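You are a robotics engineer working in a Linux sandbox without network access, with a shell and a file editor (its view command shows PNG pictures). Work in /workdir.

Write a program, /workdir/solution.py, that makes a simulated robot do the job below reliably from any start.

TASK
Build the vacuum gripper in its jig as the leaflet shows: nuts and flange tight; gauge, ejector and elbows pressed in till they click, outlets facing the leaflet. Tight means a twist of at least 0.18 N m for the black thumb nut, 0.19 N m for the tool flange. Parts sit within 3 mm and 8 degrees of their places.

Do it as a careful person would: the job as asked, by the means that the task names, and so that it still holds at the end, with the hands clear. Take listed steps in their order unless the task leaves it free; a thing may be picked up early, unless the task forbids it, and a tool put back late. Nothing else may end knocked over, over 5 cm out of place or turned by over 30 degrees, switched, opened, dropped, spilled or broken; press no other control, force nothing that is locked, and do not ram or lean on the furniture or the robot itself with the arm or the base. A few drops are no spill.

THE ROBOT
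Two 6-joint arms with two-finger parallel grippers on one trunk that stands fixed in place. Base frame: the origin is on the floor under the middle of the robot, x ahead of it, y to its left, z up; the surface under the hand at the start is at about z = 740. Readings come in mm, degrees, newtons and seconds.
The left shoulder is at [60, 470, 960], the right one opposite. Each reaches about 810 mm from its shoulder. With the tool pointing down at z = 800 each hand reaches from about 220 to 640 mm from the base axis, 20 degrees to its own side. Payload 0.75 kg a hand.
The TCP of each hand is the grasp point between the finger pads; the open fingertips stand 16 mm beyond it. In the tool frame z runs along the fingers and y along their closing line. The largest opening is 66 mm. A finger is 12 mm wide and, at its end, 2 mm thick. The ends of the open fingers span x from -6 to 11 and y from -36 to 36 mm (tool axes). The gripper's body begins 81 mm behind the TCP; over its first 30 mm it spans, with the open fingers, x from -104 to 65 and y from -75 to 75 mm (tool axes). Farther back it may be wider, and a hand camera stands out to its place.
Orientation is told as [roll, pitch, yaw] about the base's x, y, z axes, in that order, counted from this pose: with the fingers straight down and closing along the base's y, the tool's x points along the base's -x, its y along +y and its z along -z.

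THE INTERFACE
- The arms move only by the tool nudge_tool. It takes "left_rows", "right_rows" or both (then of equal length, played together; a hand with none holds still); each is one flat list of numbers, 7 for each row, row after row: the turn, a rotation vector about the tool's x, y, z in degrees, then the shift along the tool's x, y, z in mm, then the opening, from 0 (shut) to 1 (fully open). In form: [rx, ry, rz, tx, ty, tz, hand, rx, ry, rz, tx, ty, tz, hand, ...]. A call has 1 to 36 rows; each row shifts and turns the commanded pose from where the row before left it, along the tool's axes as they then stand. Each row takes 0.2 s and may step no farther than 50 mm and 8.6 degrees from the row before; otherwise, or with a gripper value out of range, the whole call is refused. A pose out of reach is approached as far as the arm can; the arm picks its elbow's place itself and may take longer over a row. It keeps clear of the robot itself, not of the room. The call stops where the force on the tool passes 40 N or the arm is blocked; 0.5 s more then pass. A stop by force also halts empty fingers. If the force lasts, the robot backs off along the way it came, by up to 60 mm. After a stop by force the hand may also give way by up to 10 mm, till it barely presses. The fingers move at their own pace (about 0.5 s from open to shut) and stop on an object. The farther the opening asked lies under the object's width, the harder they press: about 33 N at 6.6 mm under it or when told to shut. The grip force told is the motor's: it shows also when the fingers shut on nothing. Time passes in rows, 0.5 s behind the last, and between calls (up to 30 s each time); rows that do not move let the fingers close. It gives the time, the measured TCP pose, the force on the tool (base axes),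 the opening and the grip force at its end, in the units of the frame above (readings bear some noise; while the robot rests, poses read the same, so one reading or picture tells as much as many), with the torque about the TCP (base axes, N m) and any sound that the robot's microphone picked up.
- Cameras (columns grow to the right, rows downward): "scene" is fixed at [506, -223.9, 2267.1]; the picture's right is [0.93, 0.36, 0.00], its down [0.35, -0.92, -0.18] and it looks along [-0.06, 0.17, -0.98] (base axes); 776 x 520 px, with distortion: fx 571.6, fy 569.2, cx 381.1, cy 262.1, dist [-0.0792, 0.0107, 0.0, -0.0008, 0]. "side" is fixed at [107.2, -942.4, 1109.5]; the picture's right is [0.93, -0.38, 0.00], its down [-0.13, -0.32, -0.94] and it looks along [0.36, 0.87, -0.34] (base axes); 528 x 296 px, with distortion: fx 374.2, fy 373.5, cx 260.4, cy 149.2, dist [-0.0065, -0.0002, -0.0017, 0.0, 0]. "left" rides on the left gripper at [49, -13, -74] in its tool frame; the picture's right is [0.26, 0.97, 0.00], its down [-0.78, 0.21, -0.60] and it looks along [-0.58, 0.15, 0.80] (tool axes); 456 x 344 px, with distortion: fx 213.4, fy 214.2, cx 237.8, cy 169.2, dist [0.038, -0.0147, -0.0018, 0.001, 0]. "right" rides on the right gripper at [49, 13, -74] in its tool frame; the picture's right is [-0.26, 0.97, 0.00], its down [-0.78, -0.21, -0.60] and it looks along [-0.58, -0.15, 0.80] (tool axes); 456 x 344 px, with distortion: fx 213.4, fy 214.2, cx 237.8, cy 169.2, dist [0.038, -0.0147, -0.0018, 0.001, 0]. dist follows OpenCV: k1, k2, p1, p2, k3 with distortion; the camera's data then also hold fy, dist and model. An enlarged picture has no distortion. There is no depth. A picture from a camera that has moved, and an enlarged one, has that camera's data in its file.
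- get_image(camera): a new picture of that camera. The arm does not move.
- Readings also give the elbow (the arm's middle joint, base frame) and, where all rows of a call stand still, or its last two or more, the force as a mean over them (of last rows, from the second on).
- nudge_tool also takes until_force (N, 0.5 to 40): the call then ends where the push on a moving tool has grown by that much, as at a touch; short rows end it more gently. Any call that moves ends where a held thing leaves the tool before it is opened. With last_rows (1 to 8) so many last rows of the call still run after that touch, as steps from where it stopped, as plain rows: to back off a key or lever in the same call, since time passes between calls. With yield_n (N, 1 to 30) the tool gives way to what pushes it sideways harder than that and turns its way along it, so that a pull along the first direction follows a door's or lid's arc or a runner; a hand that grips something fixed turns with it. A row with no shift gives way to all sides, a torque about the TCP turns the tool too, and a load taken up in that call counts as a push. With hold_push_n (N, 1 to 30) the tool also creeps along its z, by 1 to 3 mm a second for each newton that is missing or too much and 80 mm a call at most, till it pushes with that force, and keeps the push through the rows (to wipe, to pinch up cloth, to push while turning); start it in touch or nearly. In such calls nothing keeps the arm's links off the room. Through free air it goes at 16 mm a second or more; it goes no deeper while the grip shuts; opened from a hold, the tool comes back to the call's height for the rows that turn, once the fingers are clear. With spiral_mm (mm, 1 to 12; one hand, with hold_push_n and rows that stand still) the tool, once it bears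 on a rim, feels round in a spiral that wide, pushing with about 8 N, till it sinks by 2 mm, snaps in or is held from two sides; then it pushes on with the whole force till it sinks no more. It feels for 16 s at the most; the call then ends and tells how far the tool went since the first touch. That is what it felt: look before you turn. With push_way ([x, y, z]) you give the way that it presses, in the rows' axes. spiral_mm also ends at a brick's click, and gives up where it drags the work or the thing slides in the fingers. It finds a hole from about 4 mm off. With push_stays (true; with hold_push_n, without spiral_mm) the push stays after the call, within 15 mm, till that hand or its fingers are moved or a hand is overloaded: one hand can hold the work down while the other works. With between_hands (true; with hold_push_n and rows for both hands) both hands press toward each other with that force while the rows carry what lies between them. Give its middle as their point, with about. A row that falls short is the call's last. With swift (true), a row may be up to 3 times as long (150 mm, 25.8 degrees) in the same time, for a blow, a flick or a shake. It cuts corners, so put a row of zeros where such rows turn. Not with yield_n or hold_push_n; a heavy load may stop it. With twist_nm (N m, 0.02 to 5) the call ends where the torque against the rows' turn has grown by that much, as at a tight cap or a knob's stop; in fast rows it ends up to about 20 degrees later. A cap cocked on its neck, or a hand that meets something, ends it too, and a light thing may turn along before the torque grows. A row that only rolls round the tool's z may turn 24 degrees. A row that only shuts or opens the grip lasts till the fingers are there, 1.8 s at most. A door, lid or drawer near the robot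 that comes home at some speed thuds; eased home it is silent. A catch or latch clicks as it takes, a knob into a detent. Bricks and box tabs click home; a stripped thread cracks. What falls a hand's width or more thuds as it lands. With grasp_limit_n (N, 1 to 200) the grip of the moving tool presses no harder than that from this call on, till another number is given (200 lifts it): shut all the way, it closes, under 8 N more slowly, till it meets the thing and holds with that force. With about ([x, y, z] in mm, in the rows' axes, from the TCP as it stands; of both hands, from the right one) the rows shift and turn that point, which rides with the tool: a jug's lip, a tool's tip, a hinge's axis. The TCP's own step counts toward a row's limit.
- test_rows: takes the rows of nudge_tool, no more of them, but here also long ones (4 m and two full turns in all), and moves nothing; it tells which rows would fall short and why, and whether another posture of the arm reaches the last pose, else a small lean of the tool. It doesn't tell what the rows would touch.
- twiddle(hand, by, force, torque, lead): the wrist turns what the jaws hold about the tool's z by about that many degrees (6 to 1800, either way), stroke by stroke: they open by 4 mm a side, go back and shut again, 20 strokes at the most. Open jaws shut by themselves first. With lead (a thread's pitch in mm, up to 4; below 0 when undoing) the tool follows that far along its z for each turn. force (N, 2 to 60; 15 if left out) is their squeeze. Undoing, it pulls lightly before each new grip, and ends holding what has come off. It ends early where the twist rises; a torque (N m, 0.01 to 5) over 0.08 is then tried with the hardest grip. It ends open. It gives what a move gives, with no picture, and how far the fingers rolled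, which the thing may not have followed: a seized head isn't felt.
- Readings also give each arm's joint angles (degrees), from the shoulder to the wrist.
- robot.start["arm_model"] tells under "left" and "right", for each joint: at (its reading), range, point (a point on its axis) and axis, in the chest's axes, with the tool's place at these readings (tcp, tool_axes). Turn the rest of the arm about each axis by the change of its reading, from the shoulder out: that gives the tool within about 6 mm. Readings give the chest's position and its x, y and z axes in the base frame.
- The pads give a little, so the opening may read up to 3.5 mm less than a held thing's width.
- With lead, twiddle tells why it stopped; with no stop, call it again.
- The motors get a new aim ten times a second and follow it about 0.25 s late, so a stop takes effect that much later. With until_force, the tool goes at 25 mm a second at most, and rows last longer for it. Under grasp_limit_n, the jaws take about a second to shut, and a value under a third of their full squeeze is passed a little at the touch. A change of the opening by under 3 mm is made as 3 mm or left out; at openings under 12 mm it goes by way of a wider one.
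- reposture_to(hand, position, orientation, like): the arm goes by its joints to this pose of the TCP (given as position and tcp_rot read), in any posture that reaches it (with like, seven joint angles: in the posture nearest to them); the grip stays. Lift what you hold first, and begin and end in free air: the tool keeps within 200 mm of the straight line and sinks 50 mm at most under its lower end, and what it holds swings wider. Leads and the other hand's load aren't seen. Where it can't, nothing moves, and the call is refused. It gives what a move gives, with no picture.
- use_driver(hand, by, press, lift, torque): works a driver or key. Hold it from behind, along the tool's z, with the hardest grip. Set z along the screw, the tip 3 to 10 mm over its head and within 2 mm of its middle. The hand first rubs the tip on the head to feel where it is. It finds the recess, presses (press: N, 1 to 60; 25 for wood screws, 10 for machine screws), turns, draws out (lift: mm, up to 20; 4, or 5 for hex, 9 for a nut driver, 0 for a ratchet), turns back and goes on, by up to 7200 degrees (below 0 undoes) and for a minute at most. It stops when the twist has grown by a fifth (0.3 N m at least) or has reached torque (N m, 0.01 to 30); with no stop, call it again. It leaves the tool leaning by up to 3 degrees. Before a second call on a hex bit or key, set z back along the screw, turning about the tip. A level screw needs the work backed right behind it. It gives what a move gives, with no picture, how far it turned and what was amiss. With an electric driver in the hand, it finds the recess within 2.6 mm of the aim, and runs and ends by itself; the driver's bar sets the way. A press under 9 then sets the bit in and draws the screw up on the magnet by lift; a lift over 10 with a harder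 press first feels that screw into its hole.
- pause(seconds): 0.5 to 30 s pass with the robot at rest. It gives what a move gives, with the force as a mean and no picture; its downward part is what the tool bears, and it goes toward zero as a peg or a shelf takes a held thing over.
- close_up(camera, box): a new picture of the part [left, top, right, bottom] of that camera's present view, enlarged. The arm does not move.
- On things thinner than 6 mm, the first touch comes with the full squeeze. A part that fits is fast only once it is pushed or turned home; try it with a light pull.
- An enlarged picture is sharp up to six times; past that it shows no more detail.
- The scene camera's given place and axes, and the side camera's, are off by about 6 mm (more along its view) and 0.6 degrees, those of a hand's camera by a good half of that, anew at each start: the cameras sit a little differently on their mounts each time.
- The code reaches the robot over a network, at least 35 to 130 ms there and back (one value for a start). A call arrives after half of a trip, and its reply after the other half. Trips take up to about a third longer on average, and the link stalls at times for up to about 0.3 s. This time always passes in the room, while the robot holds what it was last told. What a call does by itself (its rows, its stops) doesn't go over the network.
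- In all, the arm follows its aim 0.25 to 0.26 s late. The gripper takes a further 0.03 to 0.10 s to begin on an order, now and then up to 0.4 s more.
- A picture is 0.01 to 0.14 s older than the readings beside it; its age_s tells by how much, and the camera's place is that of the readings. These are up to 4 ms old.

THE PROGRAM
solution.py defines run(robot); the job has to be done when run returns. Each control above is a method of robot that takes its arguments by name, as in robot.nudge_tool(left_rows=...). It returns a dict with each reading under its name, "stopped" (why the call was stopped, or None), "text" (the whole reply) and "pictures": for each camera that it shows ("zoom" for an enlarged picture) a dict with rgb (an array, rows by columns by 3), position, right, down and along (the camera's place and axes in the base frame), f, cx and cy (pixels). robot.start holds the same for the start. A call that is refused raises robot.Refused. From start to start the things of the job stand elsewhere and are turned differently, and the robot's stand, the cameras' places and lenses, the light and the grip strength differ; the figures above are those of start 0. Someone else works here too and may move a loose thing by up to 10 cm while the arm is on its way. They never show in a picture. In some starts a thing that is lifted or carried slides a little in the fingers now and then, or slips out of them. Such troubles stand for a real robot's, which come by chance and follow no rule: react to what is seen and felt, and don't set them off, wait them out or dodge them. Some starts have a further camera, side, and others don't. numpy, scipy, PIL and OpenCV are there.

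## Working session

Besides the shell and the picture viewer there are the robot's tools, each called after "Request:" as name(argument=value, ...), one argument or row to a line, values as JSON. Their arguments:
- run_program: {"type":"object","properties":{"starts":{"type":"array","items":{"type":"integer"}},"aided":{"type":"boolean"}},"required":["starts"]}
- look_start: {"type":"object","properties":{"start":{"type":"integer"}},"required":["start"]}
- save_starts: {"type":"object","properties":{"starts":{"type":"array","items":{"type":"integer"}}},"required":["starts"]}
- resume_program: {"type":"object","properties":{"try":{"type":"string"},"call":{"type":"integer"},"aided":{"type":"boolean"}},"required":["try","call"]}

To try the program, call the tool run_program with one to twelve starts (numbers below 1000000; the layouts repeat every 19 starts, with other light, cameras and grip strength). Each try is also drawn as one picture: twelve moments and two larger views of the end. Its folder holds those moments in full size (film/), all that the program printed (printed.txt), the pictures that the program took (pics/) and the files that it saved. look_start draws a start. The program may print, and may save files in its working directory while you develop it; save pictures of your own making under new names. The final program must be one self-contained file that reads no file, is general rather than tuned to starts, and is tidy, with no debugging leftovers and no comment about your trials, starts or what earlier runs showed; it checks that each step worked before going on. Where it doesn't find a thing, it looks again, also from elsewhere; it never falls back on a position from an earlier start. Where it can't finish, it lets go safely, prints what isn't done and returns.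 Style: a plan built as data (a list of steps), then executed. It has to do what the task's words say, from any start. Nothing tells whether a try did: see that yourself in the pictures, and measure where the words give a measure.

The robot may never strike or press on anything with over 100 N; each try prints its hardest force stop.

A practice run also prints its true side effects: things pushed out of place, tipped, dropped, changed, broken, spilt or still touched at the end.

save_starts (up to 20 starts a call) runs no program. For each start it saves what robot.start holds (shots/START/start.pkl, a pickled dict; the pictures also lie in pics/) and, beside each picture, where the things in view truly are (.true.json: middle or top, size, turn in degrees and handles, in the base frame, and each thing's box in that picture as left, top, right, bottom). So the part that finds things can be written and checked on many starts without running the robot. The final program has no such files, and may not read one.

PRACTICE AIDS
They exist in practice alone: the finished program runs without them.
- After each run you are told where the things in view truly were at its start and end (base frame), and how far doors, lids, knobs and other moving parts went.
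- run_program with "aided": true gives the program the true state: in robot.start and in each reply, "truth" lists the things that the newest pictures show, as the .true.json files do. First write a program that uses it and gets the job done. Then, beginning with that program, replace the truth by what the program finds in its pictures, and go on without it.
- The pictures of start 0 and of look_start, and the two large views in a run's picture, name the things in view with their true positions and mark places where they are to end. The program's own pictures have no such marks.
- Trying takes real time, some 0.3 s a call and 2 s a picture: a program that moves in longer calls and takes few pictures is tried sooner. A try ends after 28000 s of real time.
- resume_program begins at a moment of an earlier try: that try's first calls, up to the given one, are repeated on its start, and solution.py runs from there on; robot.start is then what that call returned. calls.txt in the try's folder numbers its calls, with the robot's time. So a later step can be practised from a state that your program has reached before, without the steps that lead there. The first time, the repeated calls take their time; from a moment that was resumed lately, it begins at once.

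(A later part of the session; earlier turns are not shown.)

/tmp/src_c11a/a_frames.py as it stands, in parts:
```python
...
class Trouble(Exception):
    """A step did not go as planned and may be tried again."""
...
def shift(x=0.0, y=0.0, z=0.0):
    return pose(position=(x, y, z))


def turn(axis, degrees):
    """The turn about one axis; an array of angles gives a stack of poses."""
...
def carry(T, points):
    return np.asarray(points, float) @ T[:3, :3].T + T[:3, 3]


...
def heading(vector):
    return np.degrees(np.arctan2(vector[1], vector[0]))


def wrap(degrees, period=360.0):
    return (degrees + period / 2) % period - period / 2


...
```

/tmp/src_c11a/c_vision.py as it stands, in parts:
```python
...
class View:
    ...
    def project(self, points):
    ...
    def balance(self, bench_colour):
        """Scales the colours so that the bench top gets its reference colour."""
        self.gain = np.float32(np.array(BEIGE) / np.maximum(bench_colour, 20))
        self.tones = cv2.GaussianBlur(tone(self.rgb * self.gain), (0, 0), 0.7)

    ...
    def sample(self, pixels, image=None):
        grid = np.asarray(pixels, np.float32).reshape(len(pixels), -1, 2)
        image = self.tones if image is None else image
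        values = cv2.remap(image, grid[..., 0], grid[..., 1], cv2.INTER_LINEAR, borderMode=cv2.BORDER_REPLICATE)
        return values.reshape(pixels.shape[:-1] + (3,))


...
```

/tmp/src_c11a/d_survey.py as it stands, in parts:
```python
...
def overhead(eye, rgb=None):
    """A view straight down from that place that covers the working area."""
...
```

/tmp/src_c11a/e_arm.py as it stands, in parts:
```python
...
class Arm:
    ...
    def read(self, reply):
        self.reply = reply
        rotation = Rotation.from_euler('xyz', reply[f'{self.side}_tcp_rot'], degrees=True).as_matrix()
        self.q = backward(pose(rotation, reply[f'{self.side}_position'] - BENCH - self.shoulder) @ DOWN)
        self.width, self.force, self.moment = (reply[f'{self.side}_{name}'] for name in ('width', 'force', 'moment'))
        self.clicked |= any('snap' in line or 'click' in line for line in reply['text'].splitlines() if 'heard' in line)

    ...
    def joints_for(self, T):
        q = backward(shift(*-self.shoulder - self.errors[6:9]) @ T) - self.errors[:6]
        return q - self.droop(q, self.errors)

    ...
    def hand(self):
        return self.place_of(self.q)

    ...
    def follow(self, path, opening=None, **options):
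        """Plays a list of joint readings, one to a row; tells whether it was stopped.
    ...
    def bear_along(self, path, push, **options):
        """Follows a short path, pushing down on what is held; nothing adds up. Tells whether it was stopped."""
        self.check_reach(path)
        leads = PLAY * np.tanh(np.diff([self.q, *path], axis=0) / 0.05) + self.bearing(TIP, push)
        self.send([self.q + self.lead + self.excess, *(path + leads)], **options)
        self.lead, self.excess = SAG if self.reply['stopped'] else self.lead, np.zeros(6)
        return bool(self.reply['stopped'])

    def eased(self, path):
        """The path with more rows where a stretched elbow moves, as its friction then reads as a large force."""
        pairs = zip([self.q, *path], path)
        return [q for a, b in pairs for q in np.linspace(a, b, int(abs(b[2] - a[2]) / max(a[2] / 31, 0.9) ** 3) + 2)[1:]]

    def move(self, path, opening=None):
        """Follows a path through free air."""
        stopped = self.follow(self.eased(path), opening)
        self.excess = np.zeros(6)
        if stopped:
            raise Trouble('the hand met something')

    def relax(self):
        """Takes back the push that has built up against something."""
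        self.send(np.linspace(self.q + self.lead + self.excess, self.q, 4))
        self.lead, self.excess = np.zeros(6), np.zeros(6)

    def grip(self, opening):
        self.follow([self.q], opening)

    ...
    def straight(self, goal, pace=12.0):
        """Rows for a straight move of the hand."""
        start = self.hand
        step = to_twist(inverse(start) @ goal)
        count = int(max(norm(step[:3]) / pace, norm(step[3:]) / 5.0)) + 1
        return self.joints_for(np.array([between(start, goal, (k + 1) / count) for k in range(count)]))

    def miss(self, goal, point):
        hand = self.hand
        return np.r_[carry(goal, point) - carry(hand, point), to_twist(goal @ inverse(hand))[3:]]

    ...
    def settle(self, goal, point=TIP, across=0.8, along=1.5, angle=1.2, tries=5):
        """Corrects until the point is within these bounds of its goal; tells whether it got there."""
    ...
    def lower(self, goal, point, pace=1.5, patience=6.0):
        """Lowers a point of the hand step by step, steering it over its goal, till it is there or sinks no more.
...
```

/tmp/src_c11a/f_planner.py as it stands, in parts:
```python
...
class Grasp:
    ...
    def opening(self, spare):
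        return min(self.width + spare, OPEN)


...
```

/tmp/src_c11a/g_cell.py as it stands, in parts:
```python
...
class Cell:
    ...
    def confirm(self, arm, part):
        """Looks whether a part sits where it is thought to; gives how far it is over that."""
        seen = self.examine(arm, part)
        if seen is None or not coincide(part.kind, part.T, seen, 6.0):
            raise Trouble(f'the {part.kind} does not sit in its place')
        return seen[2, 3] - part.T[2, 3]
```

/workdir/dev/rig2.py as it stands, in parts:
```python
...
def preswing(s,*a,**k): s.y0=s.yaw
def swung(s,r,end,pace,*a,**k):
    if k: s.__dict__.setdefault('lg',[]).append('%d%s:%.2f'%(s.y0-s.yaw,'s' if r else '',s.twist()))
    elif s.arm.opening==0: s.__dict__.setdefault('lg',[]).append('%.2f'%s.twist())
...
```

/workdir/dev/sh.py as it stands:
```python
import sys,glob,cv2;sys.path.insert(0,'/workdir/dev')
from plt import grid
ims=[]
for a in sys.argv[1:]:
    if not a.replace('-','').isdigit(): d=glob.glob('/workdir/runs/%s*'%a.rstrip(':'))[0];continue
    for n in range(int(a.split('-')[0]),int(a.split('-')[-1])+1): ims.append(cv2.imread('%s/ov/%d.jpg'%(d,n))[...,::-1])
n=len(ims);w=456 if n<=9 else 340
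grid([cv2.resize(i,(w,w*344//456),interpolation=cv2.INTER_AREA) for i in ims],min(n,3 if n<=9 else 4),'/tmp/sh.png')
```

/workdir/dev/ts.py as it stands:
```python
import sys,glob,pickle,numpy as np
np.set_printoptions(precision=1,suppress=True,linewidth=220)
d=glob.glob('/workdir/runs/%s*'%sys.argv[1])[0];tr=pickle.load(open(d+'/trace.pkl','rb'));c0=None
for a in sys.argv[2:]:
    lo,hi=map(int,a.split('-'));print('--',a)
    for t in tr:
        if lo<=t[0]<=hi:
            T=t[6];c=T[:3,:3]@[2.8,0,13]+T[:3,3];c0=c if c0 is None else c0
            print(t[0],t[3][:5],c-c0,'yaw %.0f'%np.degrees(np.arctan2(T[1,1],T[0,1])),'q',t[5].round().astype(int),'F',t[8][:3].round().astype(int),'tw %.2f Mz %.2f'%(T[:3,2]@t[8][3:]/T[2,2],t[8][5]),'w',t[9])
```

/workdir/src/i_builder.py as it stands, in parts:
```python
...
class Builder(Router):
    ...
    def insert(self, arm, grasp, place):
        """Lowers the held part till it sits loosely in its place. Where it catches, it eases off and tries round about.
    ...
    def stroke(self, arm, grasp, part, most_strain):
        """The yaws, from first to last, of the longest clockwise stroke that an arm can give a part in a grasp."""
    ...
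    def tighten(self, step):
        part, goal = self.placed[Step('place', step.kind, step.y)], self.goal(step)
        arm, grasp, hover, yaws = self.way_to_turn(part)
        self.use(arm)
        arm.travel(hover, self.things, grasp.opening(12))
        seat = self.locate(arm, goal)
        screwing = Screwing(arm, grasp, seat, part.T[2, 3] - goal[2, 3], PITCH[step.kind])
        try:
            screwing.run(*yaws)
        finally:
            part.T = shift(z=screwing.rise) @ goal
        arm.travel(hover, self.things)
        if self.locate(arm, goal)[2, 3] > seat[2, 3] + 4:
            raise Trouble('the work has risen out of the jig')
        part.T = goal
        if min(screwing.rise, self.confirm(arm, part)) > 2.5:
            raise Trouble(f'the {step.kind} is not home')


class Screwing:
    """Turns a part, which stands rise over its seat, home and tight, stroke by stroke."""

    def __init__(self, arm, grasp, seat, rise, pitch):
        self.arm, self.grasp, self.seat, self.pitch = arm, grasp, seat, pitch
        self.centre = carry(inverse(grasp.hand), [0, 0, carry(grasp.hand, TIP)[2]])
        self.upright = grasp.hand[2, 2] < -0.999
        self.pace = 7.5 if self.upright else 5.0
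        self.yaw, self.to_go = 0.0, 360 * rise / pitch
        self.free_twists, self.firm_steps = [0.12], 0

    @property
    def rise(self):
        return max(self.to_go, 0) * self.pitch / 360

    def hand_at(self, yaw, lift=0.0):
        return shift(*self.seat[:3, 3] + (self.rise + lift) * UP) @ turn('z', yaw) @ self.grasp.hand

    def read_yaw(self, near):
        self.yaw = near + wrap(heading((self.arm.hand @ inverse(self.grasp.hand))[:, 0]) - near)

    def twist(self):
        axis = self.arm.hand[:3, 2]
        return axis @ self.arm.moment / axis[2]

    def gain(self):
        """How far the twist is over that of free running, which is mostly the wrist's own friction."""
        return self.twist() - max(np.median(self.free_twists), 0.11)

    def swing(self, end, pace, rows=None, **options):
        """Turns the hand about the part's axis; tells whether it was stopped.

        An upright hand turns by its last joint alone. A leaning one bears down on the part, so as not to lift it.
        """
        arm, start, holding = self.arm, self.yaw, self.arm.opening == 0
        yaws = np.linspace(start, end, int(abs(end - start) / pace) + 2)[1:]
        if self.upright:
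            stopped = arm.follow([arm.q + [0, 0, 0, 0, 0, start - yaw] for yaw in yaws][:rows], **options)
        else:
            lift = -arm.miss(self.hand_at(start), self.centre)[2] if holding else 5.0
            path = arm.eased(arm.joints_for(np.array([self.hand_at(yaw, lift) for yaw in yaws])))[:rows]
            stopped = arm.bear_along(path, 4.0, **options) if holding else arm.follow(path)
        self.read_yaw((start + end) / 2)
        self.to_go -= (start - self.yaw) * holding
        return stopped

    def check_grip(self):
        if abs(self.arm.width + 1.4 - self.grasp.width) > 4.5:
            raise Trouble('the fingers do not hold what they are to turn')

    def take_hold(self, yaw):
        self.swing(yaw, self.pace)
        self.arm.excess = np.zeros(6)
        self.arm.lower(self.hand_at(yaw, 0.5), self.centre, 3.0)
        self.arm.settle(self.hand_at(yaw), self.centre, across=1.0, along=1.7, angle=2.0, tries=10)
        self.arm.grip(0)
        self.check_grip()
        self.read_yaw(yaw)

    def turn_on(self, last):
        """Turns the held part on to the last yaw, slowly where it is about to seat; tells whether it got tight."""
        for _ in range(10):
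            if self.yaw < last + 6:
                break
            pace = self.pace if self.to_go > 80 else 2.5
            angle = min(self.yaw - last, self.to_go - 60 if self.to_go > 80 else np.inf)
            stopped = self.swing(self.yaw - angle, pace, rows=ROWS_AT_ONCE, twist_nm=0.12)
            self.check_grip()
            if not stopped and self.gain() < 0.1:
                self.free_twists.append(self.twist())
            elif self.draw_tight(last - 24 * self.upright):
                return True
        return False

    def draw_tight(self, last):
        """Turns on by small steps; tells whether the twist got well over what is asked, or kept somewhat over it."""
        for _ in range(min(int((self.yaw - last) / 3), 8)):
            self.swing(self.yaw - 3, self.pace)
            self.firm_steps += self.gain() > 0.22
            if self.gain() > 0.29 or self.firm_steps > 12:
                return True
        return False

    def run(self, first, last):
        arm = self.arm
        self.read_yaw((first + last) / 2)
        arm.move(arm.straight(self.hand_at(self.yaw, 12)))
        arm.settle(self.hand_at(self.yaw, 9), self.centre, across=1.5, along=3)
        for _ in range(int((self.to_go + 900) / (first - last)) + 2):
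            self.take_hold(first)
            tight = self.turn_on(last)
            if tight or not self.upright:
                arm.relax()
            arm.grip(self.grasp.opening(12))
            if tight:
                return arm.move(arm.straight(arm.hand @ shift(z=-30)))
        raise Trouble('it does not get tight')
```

```bash
cd /workdir; awk '/^STEP 17/,/^STEP 29/' runs/044_start136/out.txt | grep -v "stopped in" | cut -c1-200 | head -90 | grep -v "insert left\|inspect nut\|held \["; echo; awk '/^STEP 17/,/^STEP 29/' runs/044_start191/out.txt | cut -c1-200 | head -50
```

```text
STEP 17 place the nut at +135 mm  call 3523 t 3961 real 5760 cpu 196
  hop c3523 nut right g16 lean 51/39 from [ 614. -315.   14.] to [262. 173.  14.] yaw -135
    #326 measure nut 0.79 n185 [-0.3 -3.6 -0.8 -1.5  1.2  0. ]
    lower c3533 n4 take left 0.3 [ 0.5 -1.6 -0.3  0.1  0.  -0.2] F[-4.  -0.3  3.4] M[-0.15  0.03 -0.12] w42.0
!!! place the nut at +135 mm: the nut is not held as planned ['place', 'transfer', 'inspect'] call 3536
  survey c3558 jig(411,82) hol(433,-268) lea(769,29) gau(280,-255) eje(272,-56/90) fla(271,-181) elb(597,-198/89) elb(503,-401/90) nut(629,-166)
  hop c3558 nut right g3 lean 22/22 from [ 629. -167.    0.] to [262.  90.   0.] yaw 90
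    #327 measure nut 0.65 n229 [-2.6  1.  -0.4 -0.2  0.2 -0. ]
    #328 measure nut 0.71 n230 [-0.7 -0.6 -0.5 -4.5  5.2 -0. ]
    lower c3571 n5 take left -1.2 [0.5 0.1 1.2 0.3 0.1 0.1] F[2.6 1.3 2.1] M[-0.13  0.1   0.13] w42.0
  DROP nut from [ 622. -167.  104.] call 3575
    [3576 nudge_tool] heard: thud
!!! place the nut at +135 mm: dropped ['transfer', 'bring', 'travel'] call 3577
  survey c3600 jig(411,82) hol(433,-268) lea(769,29) gau(280,-255) eje(272,-56/90) fla(271,-181) elb(597,-198/89) nut(623,-166) elb(503,-401/90)
  hop c3600 nut right g3 lean 22/22 from [ 624. -166.    0.] to [262.  90.   0.] yaw 119
    #332 measure nut 0.67 n230 [-2.3  1.  -0.5 -0.2  0.2 -0. ]
    #333 measure nut 0.77 n239 [-1.  -0.6 -0.6 -4.5  7.   0. ]
    lower c3609 n4 take left -0.6 [ 0.7 -0.5  0.6  0.1  0.1 -0.1] F[-2.5 -2.2  0.9] M[ 0.01 -0.11 -0.14] w42.0
    lower c3627 n8 set_down left 8.3 [-1.3 -2.3 -8.3 -0.5 -0.2  0.1] F[-2.1 -3.7  7.7] M[-0.26  0.07 -0.02] w26.0
  hop c3630 nut left g0 lean 0/0 from [262.  90.   0.] to [410. 217.  97.] yaw 75
    #340 measure nut 0.78 n221 [ 1.4  4.3  0.9  0.3 -0.1 -0. ]
    lower c3643 n5 take left -1.1 [ 0.5 -0.7  1.1 -0.6 -0.2 -0.1] F[-3.7  6.4  2.4] M[-0.11  0.   -0.05] w42.2
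    #345 locate work 1.00 n78 [ 0.3  1.1  0.2 -0.3 -0.   0. ]
    lower c3691 n20 set_down left 7.4 [-0.5  2.7 -7.4  0.   0.8  0.1] F[ 0.7 -2.1 15.8] M[ 0.03  0.07 -0.02] w26.0
  hop c3694 nut left g16 lean 51/39 from [294.  90.  14.] to [550. 367.  14.] yaw 45
    #346 measure nut 0.76 n225 [-0.8 -0.2  0.9  2.1  0.6 -0. ]
    lower c3702 n4 take left -0.4 [ 1.4  0.4  0.4 -0.4  0.1 -0. ] F[-2.4  2.4  4.5] M[ 0.12 -0.01  0.02] w42.0
    lower c3720 n10 set_down left 6.0 [-0.8  0.5 -6.  -0.   0.2 -0.1] F[-8.1  1.2 12.7] M[-0.16  0.03 -0.05] w26.0
  hop c3723 nut left g10 lean 34/56 from [550. 367.  14.] to [410. 217.  97.] yaw -134
    #353 measure nut 0.69 n227 [ 1.7 -1.9  0.4  0.3 -0.  -0.7]
    #354 measure nut 0.68 n227 [ 0.  -0.4  0.3  0.3 -0.5  0. ]
    lower c3735 n8 take left 0.1 [-0.3 -0.  -0.1  0.6 -0.2  0. ] F[ 2.7 -1.3  1.7] M[-0.08  0.01 -0.04] w42.0
    #357 locate work 0.91 n46 [-0.6  0.8  0.  -0.4  0.1  0. ]
    #358 locate work 0.93 n73 [-0.6  0.7  0.  -0.3  0.1 -0.1]
    #359 examine nut 0.83 n228 [-0.2 -0.7  1.  -0.1  0.   0. ]
STEP 18 tighten the nut at +135 mm  call 3762 t 4283 real 6082 cpu 223
    #360 locate work 0.95 n100 [-0.   0.9  0.1 -0.3  0.3 -0. ]
    screw left 0 310.0 togo -37 free 0.14 74:0.10 236:0.17 73:0.13 237:0.18 73:0.31 0.35 0.40 0.38 0.35 0.28 0.27 0.31 4s:-0.30 0.52
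    #361 locate work 0.93 n95 [ 0.3  0.4 -0.3  0.1 -0.3  0.2]
    #362 locate work 0.94 n95 [ 0.2  0.6 -0.4 -0.  -0.2  0.3]
    #363 examine nut 0.85 n216 [-0.5  0.3  2.   0.2  0.3  0. ]
STEP 19 place the flange at +0 mm  call 3843 t 4520 real 6389 cpu 225
  hop c3843 flange left g6 lean 33/33 from [ 271. -182.   -0.] to [411.  82.  81.] yaw -134
    #364 measure flange 1.00 n135 [ 0.2  2.6 -3.1  0.2 -0.1 -0. ]
    lower c3851 n4 take left -2.3 [ 1.4 -1.9  2.3 -0.7 -0.   0.1] F[-6.3 14.   1.4] M[-0.06 -0.08  0.01] w64.1
!!! place the flange at +0 mm: the hand met something ['place', 'transfer', 'move'] call 3854
  survey c3876 jig(411,82) hol(433,-268) lea(769,29) gau(280,-255) eje(272,-56/90) elb(597,-198/89) elb(503,-401/90)
!!! place the flange at +0 mm: no flange was found ['perform', 'place', 'search'] call 3895
  survey c3914 jig(411,82) hol(433,-268) lea(769,29) gau(280,-255) eje(272,-56/90) elb(597,-198/89) elb(503,-401/90)
!!! place the flange at +0 mm: no flange was found ['perform', 'place', 'search'] call 3933
  survey c3952 jig(411,82) hol(433,-268) lea(769,29) gau(280,-255) eje(272,-56/90) elb(597,-198/89) elb(503,-401/90)
!!! place the flange at +0 mm: no flange was found ['perform', 'place', 'search'] call 3971
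  survey c3990 jig(411,82) hol(433,-268) lea(774,29) gau(280,-255) eje(272,-56/90) elb(597,-198/89) elb(503,-401/90)
!!! place the flange at +0 mm: no flange was found ['perform', 'place', 'search'] call 4009
  survey c4028 jig(411,82) hol(433,-268) lea(769,29) gau(280,-255) eje(272,-56/90) elb(597,-198/89) elb(503,-401/90)
!!! place the flange at +0 mm: no flange was found ['perform', 'place', 'search'] call 4047
  survey c4066 jig(411,82) hol(433,-268) lea(769,29) gau(280,-255) eje(272,-56/90) elb(597,-198/89) elb(503,-401/90)
!!! place the flange at +0 mm: no flange was found ['perform', 'place', 'search'] call 4085

STEP 17 place the nut at +135 mm  call 1317 t 2100 real 2320 cpu 143
  hop c1317 nut left g17 lean 0/0 from [294. -45.  14.] to [550. 180.  14.] yaw -90
    #120 measure nut 0.80 n221 [-0.5  1.4  0.9  0.7  0.3  0. ]
    lower c1331 n6 take left -2.2 [0.6 0.  2.2 0.  0.2 0. ] F[ 1.8 -4.3  1.1] M[0.09 0.04 0.12] w39.8
    #121 inspect nut 0.88 n210 [ 0.4  0.5  1.1  0.2 -0.7 -0.1]
    held [ 1.3  0.1 -0.7 -0.3  0.3  0.1] w26.3
  DROP nut from [295. -46. 134.] call 1337
    [1338 nudge_tool] heard: thud
!!! place the nut at +135 mm: dropped ['transfer', 'bring', 'travel'] call 1339
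  survey c1358 jig(421,-53) hol(446,-399) lea(769,-174) gau(339,-592) fla(248,-162) eje(335,-330/89) elb(315,-456/89) elb(617,-269/89) nut(293,-46)
  hop c1358 nut left g0 lean 0/0 from [293. -46.   0.] to [421.  81.  97.] yaw -74
    #122 measure nut 0.74 n220 [ 0.3  0.5  0.6  0.3 -0.1  0. ]
    #123 measure nut 0.80 n220 [ 0.1  0.6  0.2  3.8 -0.3 -0. ]
    lower c1370 n4 take left -3.0 [ 1.1 -1.8  3.  -0.3 -0.1  0.1] F[-3.1  6.2  1.5] M[ 0.01 -0.05  0.05] w42.0
    #124 inspect nut 0.77 n205 [-0.2 -0.4  1.   1.7 -0.9 -0. ]
    held [-2.3 -0.2 -1.  -0.6  2.2 -0. ] w26.2
    [1377 nudge_tool] stopped in row 8 (left hand): the held thing left the tool; the commanded pose is now the measured one
!!! place the nut at +135 mm: the hand met something ['bring', 'travel', 'move'] call 1377
  survey c1396 jig(421,-53) hol(446,-399) lea(769,-174) gau(339,-592) fla(248,-162) eje(335,-330/89) elb(315,-456/89) elb(617,-269/89) nut(294,-48)
  hop c1396 nut left g0 lean 0/0 from [294. -49.   0.] to [421.  81.  97.] yaw -44
    #125 measure nut 0.70 n228 [-0.1 -0.2  0.5 -0.2  0.1 -0. ]
    #126 measure nut 0.81 n219 [-0.2 -0.6  0.  -4.1  1.7 -0. ]
    lower c1408 n6 take left -1.4 [ 0.1  0.4  1.4 -0.1  0.1 -0.3] F[-0.8  0.2  2.2] M[0.06 0.03 0.06] w42.0
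    #127 inspect nut 0.61 n199 [-0.1 -0.5  1.1 -1.7  0.9 -0. ]
    #128 inspect nut 0.61 n202 [-0.1 -0.3 -0.8 -5.7  2.3 -0.2]
    #129 inspect nut 0.61 n202 [ 0.   0.  -0.1 -0.1 -0.1 -0. ]
    held [-0.8 -0.1  2.7  0.1  2.3 -0.1] w26.2
    #130 inspect nut 0.52 n202 [ 0.3 -0.2 -1.9  2.4  3.1 -0.1]
    #131 inspect nut 0.45 n193 [ 0.   0.1 -0.5  9.  10.7 -0.6]
    #132 inspect nut 0.44 n195 [ 0.1 -0.1 -0.1 -0.1  0.2 -0. ]
    held [-1.  -0.   0.8 -0.4  6.1 -0.1] w26.2
    #133 locate work 0.81 n58 [ 0.8 -0.2  0.2 -0.3  0.2 -0.1]
    lower c1426 n6 insert left 12.0 [ -1.4   1.1 -12.    0.5  -0.   -0.2] F[ 3.1 -3.8  9.2] M[0.32 0.22 0.01] w26.2
    #134 inspect nut 0.53 n202 [-0.1  0.   0.   0.3  0.5 -0.1]
    #135 inspect nut 0.53 n189 [-0.1  0.2  1.1  7.1  7.5 -0.2]
    #136 inspect nut 0.53 n189 [ 0.1 -0.1 -0.1  0.1  0.2  0. ]
    held [-1.1 -0.1  0.8 -0.5  6.7 -0.2] w26.2
    lower c1442 n10 insert left 0.4 [-0.6 -0.4 -0.4 -0.   0.1 -0.1] F[1.6 0.  3.5] M[0.24 0.19 0.07] w26.2
    lower c1462 n18 set_down left 8.1 [-0.   0.5 -8.1 -0.5  1.  -0.1] F[-5.3 12.8  8. ] M[-0.02  0.   -0.03] w26.2
  hop c1465 nut left g17 lean 0/0 from [294. -45.  14.] to [550. 180.  14.] yaw -119
    #137 measure nut 0.77 n222 [ 0.4 -0.7  1.1  0.8  0.3 -0. ]
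    lower c1474 n4 take left -0.8 [ 0.7 -1.3  0.8 -0.3 -0.3  0.1] F[-4.2 10.6  1.5] M[-0.06 -0.03  0.04] w42.1
    #138 inspect nut 0.82 n208 [ 0.3  0.5  0.2  0.2 -0.9 -0.1]
    held [ 1.3  0.   0.1 -0.7  0.7 -0. ] w26.6
    #139 inspect nut 0.66 n208 [-0.   0.1 -0.1 -0.4  0.5 -0.1]
    #140 inspect nut 0.66 n208 [-0.1  0.1 -0.2 -0.3  0.7 -0.8]
    #141 inspect nut 0.67 n208 [ 0.   0.  -0.   0.   0.1 -0.1]
    held [ 1.2  0.1  0.2 -0.9  1.3  0.1] w26.6
    lower c1488 n6 set_down left 4.1 [-0.8  0.3 -4.1 -0.3  0.5 -0.1] F[-7.1  5.2  5.9] M[0.14 0.19 0.06] w26.6
  hop c1491 nut left g16 lean 51/39 from [550. 180.  14.] to [364. 229.  14.] yaw -14
```

```bash
cd /workdir; awk '/^STEP 17/,/^STEP 29/' runs/044_start191/out.txt | cut -c1-200 | sed -n 50,72p; grep -n "3854\|3853\|3852" runs/044_start136/out.txt; python3 dev/ts.py 044_start136 3844-3858; python3 dev/sh.py 044_start136: 364 044_start191: 142-146 044_start218: 112
```

```text
  hop c1491 nut left g16 lean 51/39 from [550. 180.  14.] to [364. 229.  14.] yaw -14
    #142 measure nut 0.73 n184 [ 0.3  6.3 -0.5  1.2  1.  -0. ]
    #143 measure nut 0.73 n209 [ 0.2 -2.3 -0.8 -0.1  0.2 -0. ]
    lower c1501 n4 take left -0.1 [-0.9 -0.6  0.1 -0.4  0.1 -0.1] F[-8.8  3.5  3.5] M[ 0.02 -0.01 -0.18] w41.8
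!!! place the nut at +135 mm: the nut is not held as planned ['place', 'transfer', 'inspect'] call 1503
  survey c1522 jig(421,-53) hol(446,-399) lea(769,-174) gau(339,-592) fla(248,-162) eje(335,-330/89) elb(315,-456/89) elb(617,-269/89) nut(562,158/179)
  hop c1522 nut left g16 lean 51/39 from [563. 158.  14.] to [364. 229.  14.] yaw -14
    #144 measure nut 0.71 n182 [-5.   4.6 -1.5  0.5  1.5  0. ]
    #145 measure nut 0.75 n181 [ 1.1 -1.3 -0.6  0.  -0.1 -0. ]
    lower c1530 n3 take left 0.1 [-0.1  0.7 -0.1 -0.3 -0.3 -0. ] F[-6.   2.4  5.1] M[0.14 0.03 0.06] w42.0
!!! place the nut at +135 mm: the nut is not held as planned ['place', 'transfer', 'inspect'] call 1532
  survey c1551 jig(421,-53) hol(446,-399) lea(769,-174) gau(339,-592) fla(248,-162) eje(335,-330/89) elb(617,-269/89) elb(315,-456/89) nut(664,39/179)
!!! place the nut at +135 mm: no hand can take the nut to its place ['perform', 'place'] call 1551
  survey c1566 jig(421,-53) hol(446,-399) lea(769,-174) gau(339,-592) fla(248,-162) eje(335,-330/89) elb(315,-456/89) elb(617,-269/89) nut(664,39/179)
!!! place the nut at +135 mm: no hand can take the nut to its place ['perform', 'place'] call 1566
  survey c1581 jig(421,-53) hol(446,-399) lea(769,-174) gau(339,-592) fla(248,-162) eje(335,-330/89) elb(315,-456/89) elb(617,-269/89) nut(664,39/179)
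!!! place the nut at +135 mm: no hand can take the nut to its place ['perform', 'place'] call 1581
  survey c1596 jig(421,-53) hol(446,-399) lea(769,-174) gau(339,-592) fla(248,-162) eje(335,-330/89) elb(315,-456/89) elb(617,-269/89) nut(664,39/179)
!!! place the nut at +135 mm: no hand can take the nut to its place ['perform', 'place'] call 1596
!!! Not done: place the nut at +135 mm; tighten the nut at +135 mm; place the flange at +0 mm; tighten the flange at +0 mm; place the gauge at +90 mm; press the gauge at +90 mm; place the ejector at -
STEP 29 stand back  call 1596 t 2407 real 2754 cpu 252
811:    [3854 nudge_tool] stopped in row 4 (left hand): the held thing left the tool; the commanded pose is now the measured one
812:!!! place the flange at +0 mm: the hand met something ['place', 'transfer', 'move'] call 3854
-- 3844-3858
3844 move [0. 0. 0.] yaw 170 q [ -64   60   50  -27   46 -130] F [ 0 -1  3] tw 0.05 Mz 0.01 w 64.1
3846 move [  2.2 -21.6 -38.5] yaw 170 q [ -65   68   41  -25   46 -133] F [-6 14  2] tw -0.05 Mz -0.03 w 64.1
3847 settl [ -2.2 -25.7 -36.5] yaw 170 q [ -65   69   40  -25   47 -134] F [-6 14  2] tw -0.15 Mz -0.07 w 64.1
3848 lower [ -2.4 -26.4 -39.8] yaw 170 q [ -65   69   40  -25   46 -133] F [-3  8  3] tw -0.05 Mz -0.08 w 64.1
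3849 lower [ -1.7 -27.3 -42.3] yaw 170 q [ -65   69   41  -26   45 -133] F [-1  2  1] tw -0.02 Mz -0.01 w 64.1
3850 lower [ -1.7 -26.4 -42.8] yaw 170 q [ -65   69   41  -26   45 -133] F [ 0 -1  3] tw 0.06 Mz 0.03 w 64.1
3851 lower [ -3.5 -24.1 -50.4] yaw 170 q [ -65   70   41  -26   46 -133] F [-6 14  1] tw -0.05 Mz 0.01 w 64.1
3852 settl [ -1.3 -26.7 -48.5] yaw 171 q [ -65   70   41  -26   45 -133] F [0 2 0] tw -0.16 Mz -0.12 w 64.1
3853 grip [ -1.2 -27.  -48.4] yaw 171 q [ -65   70   41  -26   45 -133] F [-4  9  0] tw -0.07 Mz 0.00 w 48.5
3854 move [ -2.5 -25.6 -10.9] yaw 171 q [ -65   66   40  -24   49 -136] F [-2  7  0] tw -0.03 Mz -0.01 w 0.0
3855 free_ [ -2.2 -25.9 -12.8] yaw 171 q [ -65   66   40  -24   48 -136] F [-3  4  2] tw 0.07 Mz 0.11 w 0.0
3856 grip [ -2.4 -24.8 -14.3] yaw 171 q [ -65   66   40  -24   49 -136] F [ 1 -1  0] tw -0.15 Mz -0.12 w 12.1
3857 move [-60.3 284.3 174. ] yaw 30 q [-62  11  86  -1  81  -4] F [ 2 -7  2] tw 0.11 Mz 0.11 w 12.1
3858 move [-197.3  980.2  171.1] yaw 178 q [86 16 81  0 83 -4] F [ 0 -7 -3] tw -0.12 Mz -0.12 w 12.1[ WARN:0@0.016] global loadsave.cpp:275 findDecoder imread_('/workdir/runs/044_start191/ov/146.jpg'): can't open/read file: check file path/integrity
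Traceback (most recent call last):
  File "/workdir/dev/sh.py", line 6, in <module>
    for n in range(int(a.split('-')[0]),int(a.split('-')[-1])+1): ims.append(cv2.imread('%s/ov/%d.jpg'%(d,n))[...,::-1])
                                                                             ~~~~~~~~~~~~~~~~~~~~~~~~~~~~~~~~^^^^^^^^^^
TypeError: 'NoneType' object is not subscriptable
```

View /tmp/sh.png

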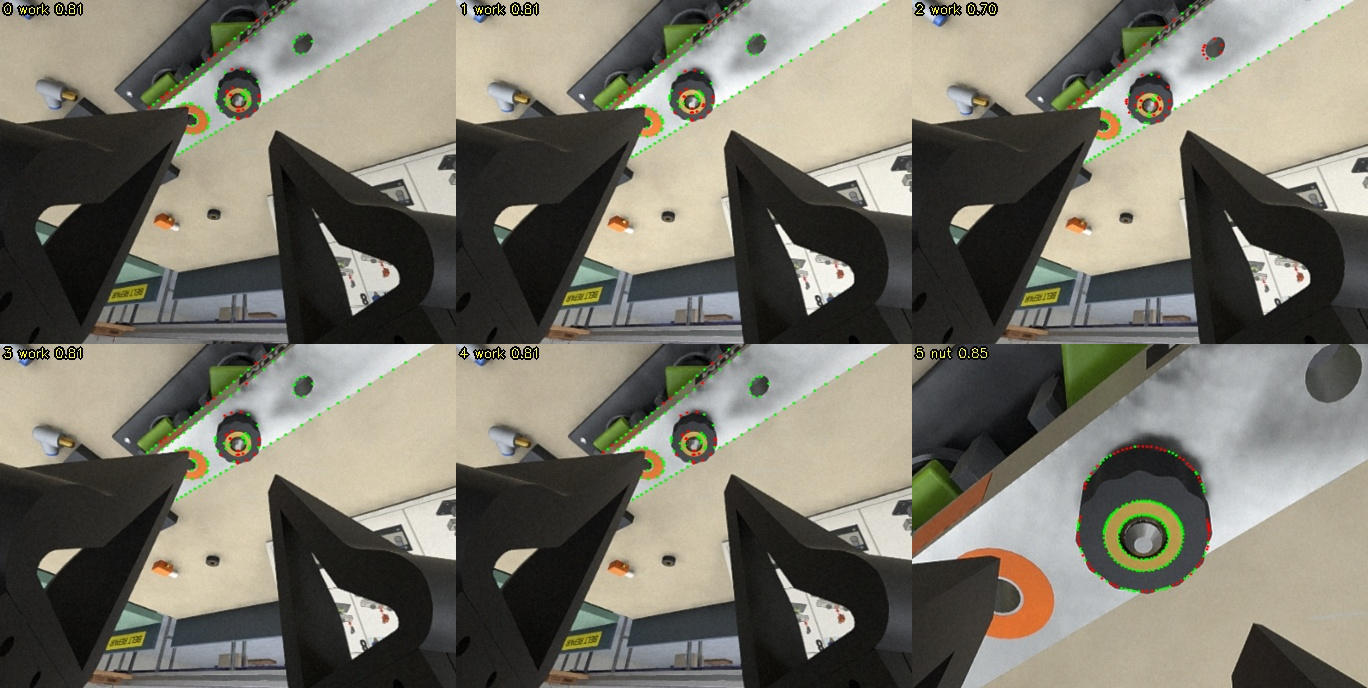

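```bash
cd /workdir; python3 - <<'E'
s=open('src/i_builder.py').read()
a=s.index('class Screwing:')
s=s[:a]+'''class Screwing:
    """Turns a part, which stands rise over its seat, home and tight, stroke by stroke."""

    def __init__(self, arm, grasp, seat, rise, pitch):
        self.arm, self.grasp, self.seat, self.pitch = arm, grasp, seat, pitch
        self.centre = carry(inverse(grasp.hand), [0, 0, carry(grasp.hand, TIP)[2]])
        self.upright = grasp.hand[2, 2] < -0.999
        self.pace = 7.5 if self.upright else 5.0
        self.yaw, self.to_go, self.wary_steps = 0.0, 360 * rise / pitch, 0
        self.free_twists, self.gains = [0.12], [0.0]

    @property
    def rise(self):
        return max(self.to_go, 0) * self.pitch / 360

    def hand_at(self, yaw, lift=0.0):
        return shift(*self.seat[:3, 3] + (self.rise + lift) * UP) @ turn('z', yaw) @ self.grasp.hand

    def read_yaw(self, near):
        self.yaw = near + wrap(heading((self.arm.hand @ inverse(self.grasp.hand))[:, 0]) - near)

    def swing(self, end, rows=None, **options):
        """Turns the hand about the part's axis; tells whether it was stopped.

        An upright hand turns by its last joint alone. A leaning one bears down on the part, so as not to lift it.
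        """
        arm, start, holding = self.arm, self.yaw, self.arm.opening == 0
        yaws = np.linspace(start, end, int(abs(end - start) / self.pace) + 2)[1:]
        if self.upright:
            stopped = arm.follow([arm.q + [0, 0, 0, 0, 0, start - yaw] for yaw in yaws][:rows], **options)
        else:
            lift = -arm.miss(self.hand_at(start), self.centre)[2] if holding else 5.0
            path = arm.eased(arm.joints_for(np.array([self.hand_at(yaw, lift) for yaw in yaws])))[:rows]
            stopped = arm.bear_along(path, 4.0, **options) if holding else arm.follow(path)
        self.read_yaw((start + end) / 2)
        self.to_go -= (start - self.yaw) * holding
        return stopped

    def check_grip(self):
        if abs(self.arm.width + 1.4 - self.grasp.width) > 4.5:
            raise Trouble('the fingers do not hold what they are to turn')

    def take_hold(self, yaw):
        self.swing(yaw)
        self.arm.excess = np.zeros(6)
        self.arm.lower(self.hand_at(yaw, 0.5), self.centre, 3.0)
        self.arm.settle(self.hand_at(yaw), self.centre, across=1.0, along=1.7, angle=2.0, tries=10)
        self.arm.grip(0)
        self.check_grip()
        self.read_yaw(yaw)

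    def feels_tight(self):
        """Reads the twist's gain over free running, which is mostly the wrist's own friction.

        The part is tight once that is well over what is asked, or has kept somewhat over it.
        """
        gain = self.arm.moment[2] - max(np.median(self.free_twists), 0.11)
        self.gains.append(gain)
        if gain < 0.11:
            self.free_twists.append(self.arm.moment[2])
        else:
            self.wary_steps = 10
        return np.mean(self.gains[-2:]) > 0.27 or sum(gain > 0.22 for gain in self.gains) > 9

    def turn_on(self, last):
        """Turns the held part on to the last yaw, by small steps near its seat or where it resists; tells whether it got tight."""
        for _ in range(120):
            if self.yaw < last + 4:
                break
            if self.to_go > 80 and self.wary_steps <= 0:
                stopped = self.swing(max(last, self.yaw - self.to_go + 60), ROWS_AT_ONCE, twist_nm=0.12)
            else:
                stopped = self.swing(self.yaw - (3 if self.gains[-1] > 0.11 else 4.5))
            self.wary_steps = 3 if stopped else self.wary_steps - 1
            self.check_grip()
            if not stopped and self.feels_tight():
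                return True
        return False

    def run(self, first, last):
        arm = self.arm
        self.read_yaw((first + last) / 2)
        arm.move(arm.straight(self.hand_at(self.yaw, 12)))
        arm.settle(self.hand_at(self.yaw, 9), self.centre, across=1.5, along=3)
        while self.to_go > -900 and len(self.gains) < 600:
            self.take_hold(first)
            tight = self.turn_on(last)
            if tight or not self.upright:
                arm.relax()
            arm.grip(self.grasp.opening(12))
            if tight:
                return arm.move(arm.straight(arm.hand @ shift(z=-30)))
        raise Trouble('it does not get tight')
'''
s=s.replace("        while self.to_go > -900 and len(self.gains) < 600:\n","        for _ in range(int((self.to_go + 900) / (first - last)) + 2):\n")
s=s.replace('''        part.T = goal
        if min(screwing.rise, self.confirm(arm, part)) > 2.5:
            raise Trouble(f'the {step.kind} is not home')
''','''        if min(screwing.rise, screwing.rise + self.confirm(arm, part)) > 2.5:
            raise Trouble(f'the {step.kind} is not home')
        part.T = goal
''')
open('src/i_builder.py','w').write(s)
E
sed -i 's/    if k: s.__dict__.setdefault(.lg.,\[\]).append(.*$/    if k: s.__dict__.setdefault("lg",[]).append("%d%s:%.2f"%(s.y0-s.yaw,"s" if r else "",s.arm.moment[2]))/; s/.append(.%.2f.%s.twist())/.append("%.2f"%s.arm.moment[2])/; s/def swung(s,r,end,pace,/def swung(s,r,end,/' dev/rig2.py; grep -n "def swung" -A3 dev/rig2.py; cat dev/rests.py; cat dev/sv.py; sed -n '/^def track/,$p' src/c_vision.py
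```

```text
68:def swung(s,r,end,*a,**k):
69-    if k: s.__dict__.setdefault("lg",[]).append("%d%s:%.2f"%(s.y0-s.yaw,"s" if r else "",s.arm.moment[2]))
70-    elif s.arm.opening==0: s.__dict__.setdefault('lg',[]).append("%.2f"%s.arm.moment[2])
71-wrap_(Screwing,'swing',before=preswing,after=swung)
import sys,os;sys.path.insert(0,'/workdir/dev')
os.environ['OMP_NUM_THREADS']=os.environ['OPENBLAS_NUM_THREADS']='1'
import dv
from dv import *
run=sys.argv[1]
for kind,idx in (('nut',17),('flange',19),('gauge',21),('ejector',23),('spring',9),('plunger',5)):
    b,_=pickle.load(open('/workdir/runs/%s/ck%d.pkl'%(run,idx),'rb'));step=PLAN[idx]
    p=b.loose(kind)[0];p.shape=SHAPES[kind];xy=p.middle[:2].copy()
    for k,rest in enumerate(RESTS[kind]):
        if k==0 or (kind=='ejector' and k==1): continue
        out=[]
        for yaw in (0,70,160,250):
            p.T=shift(*xy)@turn('z',yaw)@rest;cost,_,hops=b.route([p],step)
            out.append('%.1f/%d'%(cost,len(hops)))
        print(run,kind,round(tilt(rest)),xy.round(),out,flush=True)
import sys,glob,json,os;sys.path.insert(0,'/workdir/dev')
os.environ['OMP_NUM_THREADS']=os.environ['OPENBLAS_NUM_THREADS']='1'
from dv import *
def pic(f):
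    d=json.load(open(f[:-3]+'json'));d['rgb']=cv2.imread(f)[...,::-1].copy();d['position']=np.array(d['position']);return View.of(d)
def first_scan(run):
    T=[pic(f) for n in range(1,30) for f in glob.glob('/workdir/runs/%s/pics/%03d_zoom.png'%(run,n))]
    return stitch([t for t in T if t.eye[2]>1000])
def prepared(v):
    s=Survey(v);jig=find_large(v,'jig',(-3,0,3),[])[0];s.accept(jig,7);s.accept(find_large(v,'holder',range(-12,13,4),s.things)[0],7);s.accept(find_bar(v,s.things)[0],7);s.accept(s.find_leaflet(),15);return s
def track(views, thing, others, spread, frame=None, search=0.0, reach=2.5):
    """Fits the pose of a thing to its edges in the pictures.

    spread tells how far it may be off, as a twist in frame (at its middle, with the world's axes,
    unless given). search is how far to look for it first, reach how far to look for each edge.
    """
    frame = shift(*thing.middle) if frame is None else frame
    spread, local = np.array(spread, float), inverse(frame) @ thing.T
    placed = lambda twist: frame @ from_twist(twist) @ local
    twist, fit = np.zeros(6), Fit(thing.T)
    for stage in ([search] if search else []) + [reach, 0.6 * reach, 0.4 * reach, 0.0, 0.0]:
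        rough = bool(search) and stage == search
        search, moved, data, count = 0.0, thing.at(placed(twist)), [], 0
        for view in views:
            line = outline(view, moved, others)
            if len(line.points) < 8:
                continue
            window = max(max(stage, 0.7) * view.scale(moved.middle), 2.0)
            if rough:
                offsets = line.normals @ slide_outline(view, line, window)[0]
                found, window = np.ones(len(offsets), bool), 4.0
            else:
                offsets, found = match_edges(view, line, window)
            count += len(found)
            data.append((view, line.points[found], line.normals[found],
                         (line.pixels * line.normals).sum(1)[found] + offsets[found], np.full(found.sum(), window)))
        if sum(len(item[1]) for item in data) < 8:
            return Fit(thing.T)
        windows = np.concatenate([item[4] for item in data])

        def misfit(twist):
            T = placed(twist)
            return np.concatenate([(view.project(carry(T, points)) * normals).sum(1) - aims
                                   for view, points, normals, aims, _ in data])

        errors = misfit(twist)
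        slopes = np.stack([misfit(twist + 0.01 * e) - errors for e in np.eye(6)], 1) / 0.01
        step = np.zeros(6)
        for width in (1.0, 0.5, 0.3, 0.25):
            weights = 1 / (1 + ((errors + slopes @ step) / (width * windows)) ** 2) / (0.25 * windows) ** 2
            weights *= min(1.0, 40 / len(weights))
            information = slopes.T @ (slopes * weights[:, None])
            step = -np.linalg.solve(information + np.diag(spread ** -2), slopes.T @ (weights * errors) + twist / spread ** 2)
        twist = twist + step
        fit = Fit(placed(twist), (abs(errors + slopes @ step) < 0.6 * windows).sum() / count, count, information)
    return fit
```

```bash
cd /workdir; cat > dev/fl.py <<'E'
import sys;sys.path.insert(0,'/workdir/dev')
from sv import *
def load(f):
    j,eye=pickle.load(open(f,'rb'));v=overhead(eye,cv2.imdecode(j,1))
    m=v.sample(v.project([(x, y, 0) for x in range(280, 680, 10) for y in range(-560, 560, 10)]), v.rgb);v.balance(np.median(m[m.any(1)],0));return v
def crop(v,p,r=70,z=3):
    c=v.project(np.array(p,float)).astype(int).ravel();im=cv2.getRectSubPix(v.rgb,(2*r,2*r),(float(c[0]),float(c[1])));return cv2.resize(im,None,fx=z,fy=z,interpolation=cv2.INTER_CUBIC)
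if __name__=='__main__':
    R='/workdir/runs/044_start136/'
    ims=[crop(load(R+f),(262,-177,15)) for f in ('scan3600.pkl','scan3876.pkl','hscan3879.pkl','hscan3881.pkl','hscan3889.pkl','hscan3891.pkl')]
    ims+=[crop(load('/workdir/runs/044_start218/scan1420.pkl'),(650,-85,30)),crop(load('/workdir/runs/044_start218/scan15.pkl'),(701,-141,30))]
    cv2.imwrite('/tmp/a.png',np.vstack([np.hstack(ims[:4]),np.hstack(ims[4:])])[...,::-1])
E
python3 dev/fl.py; grep -l "DROP flange" runs/*/out.txt
```

```text
runs/040_start208/out.txt
```

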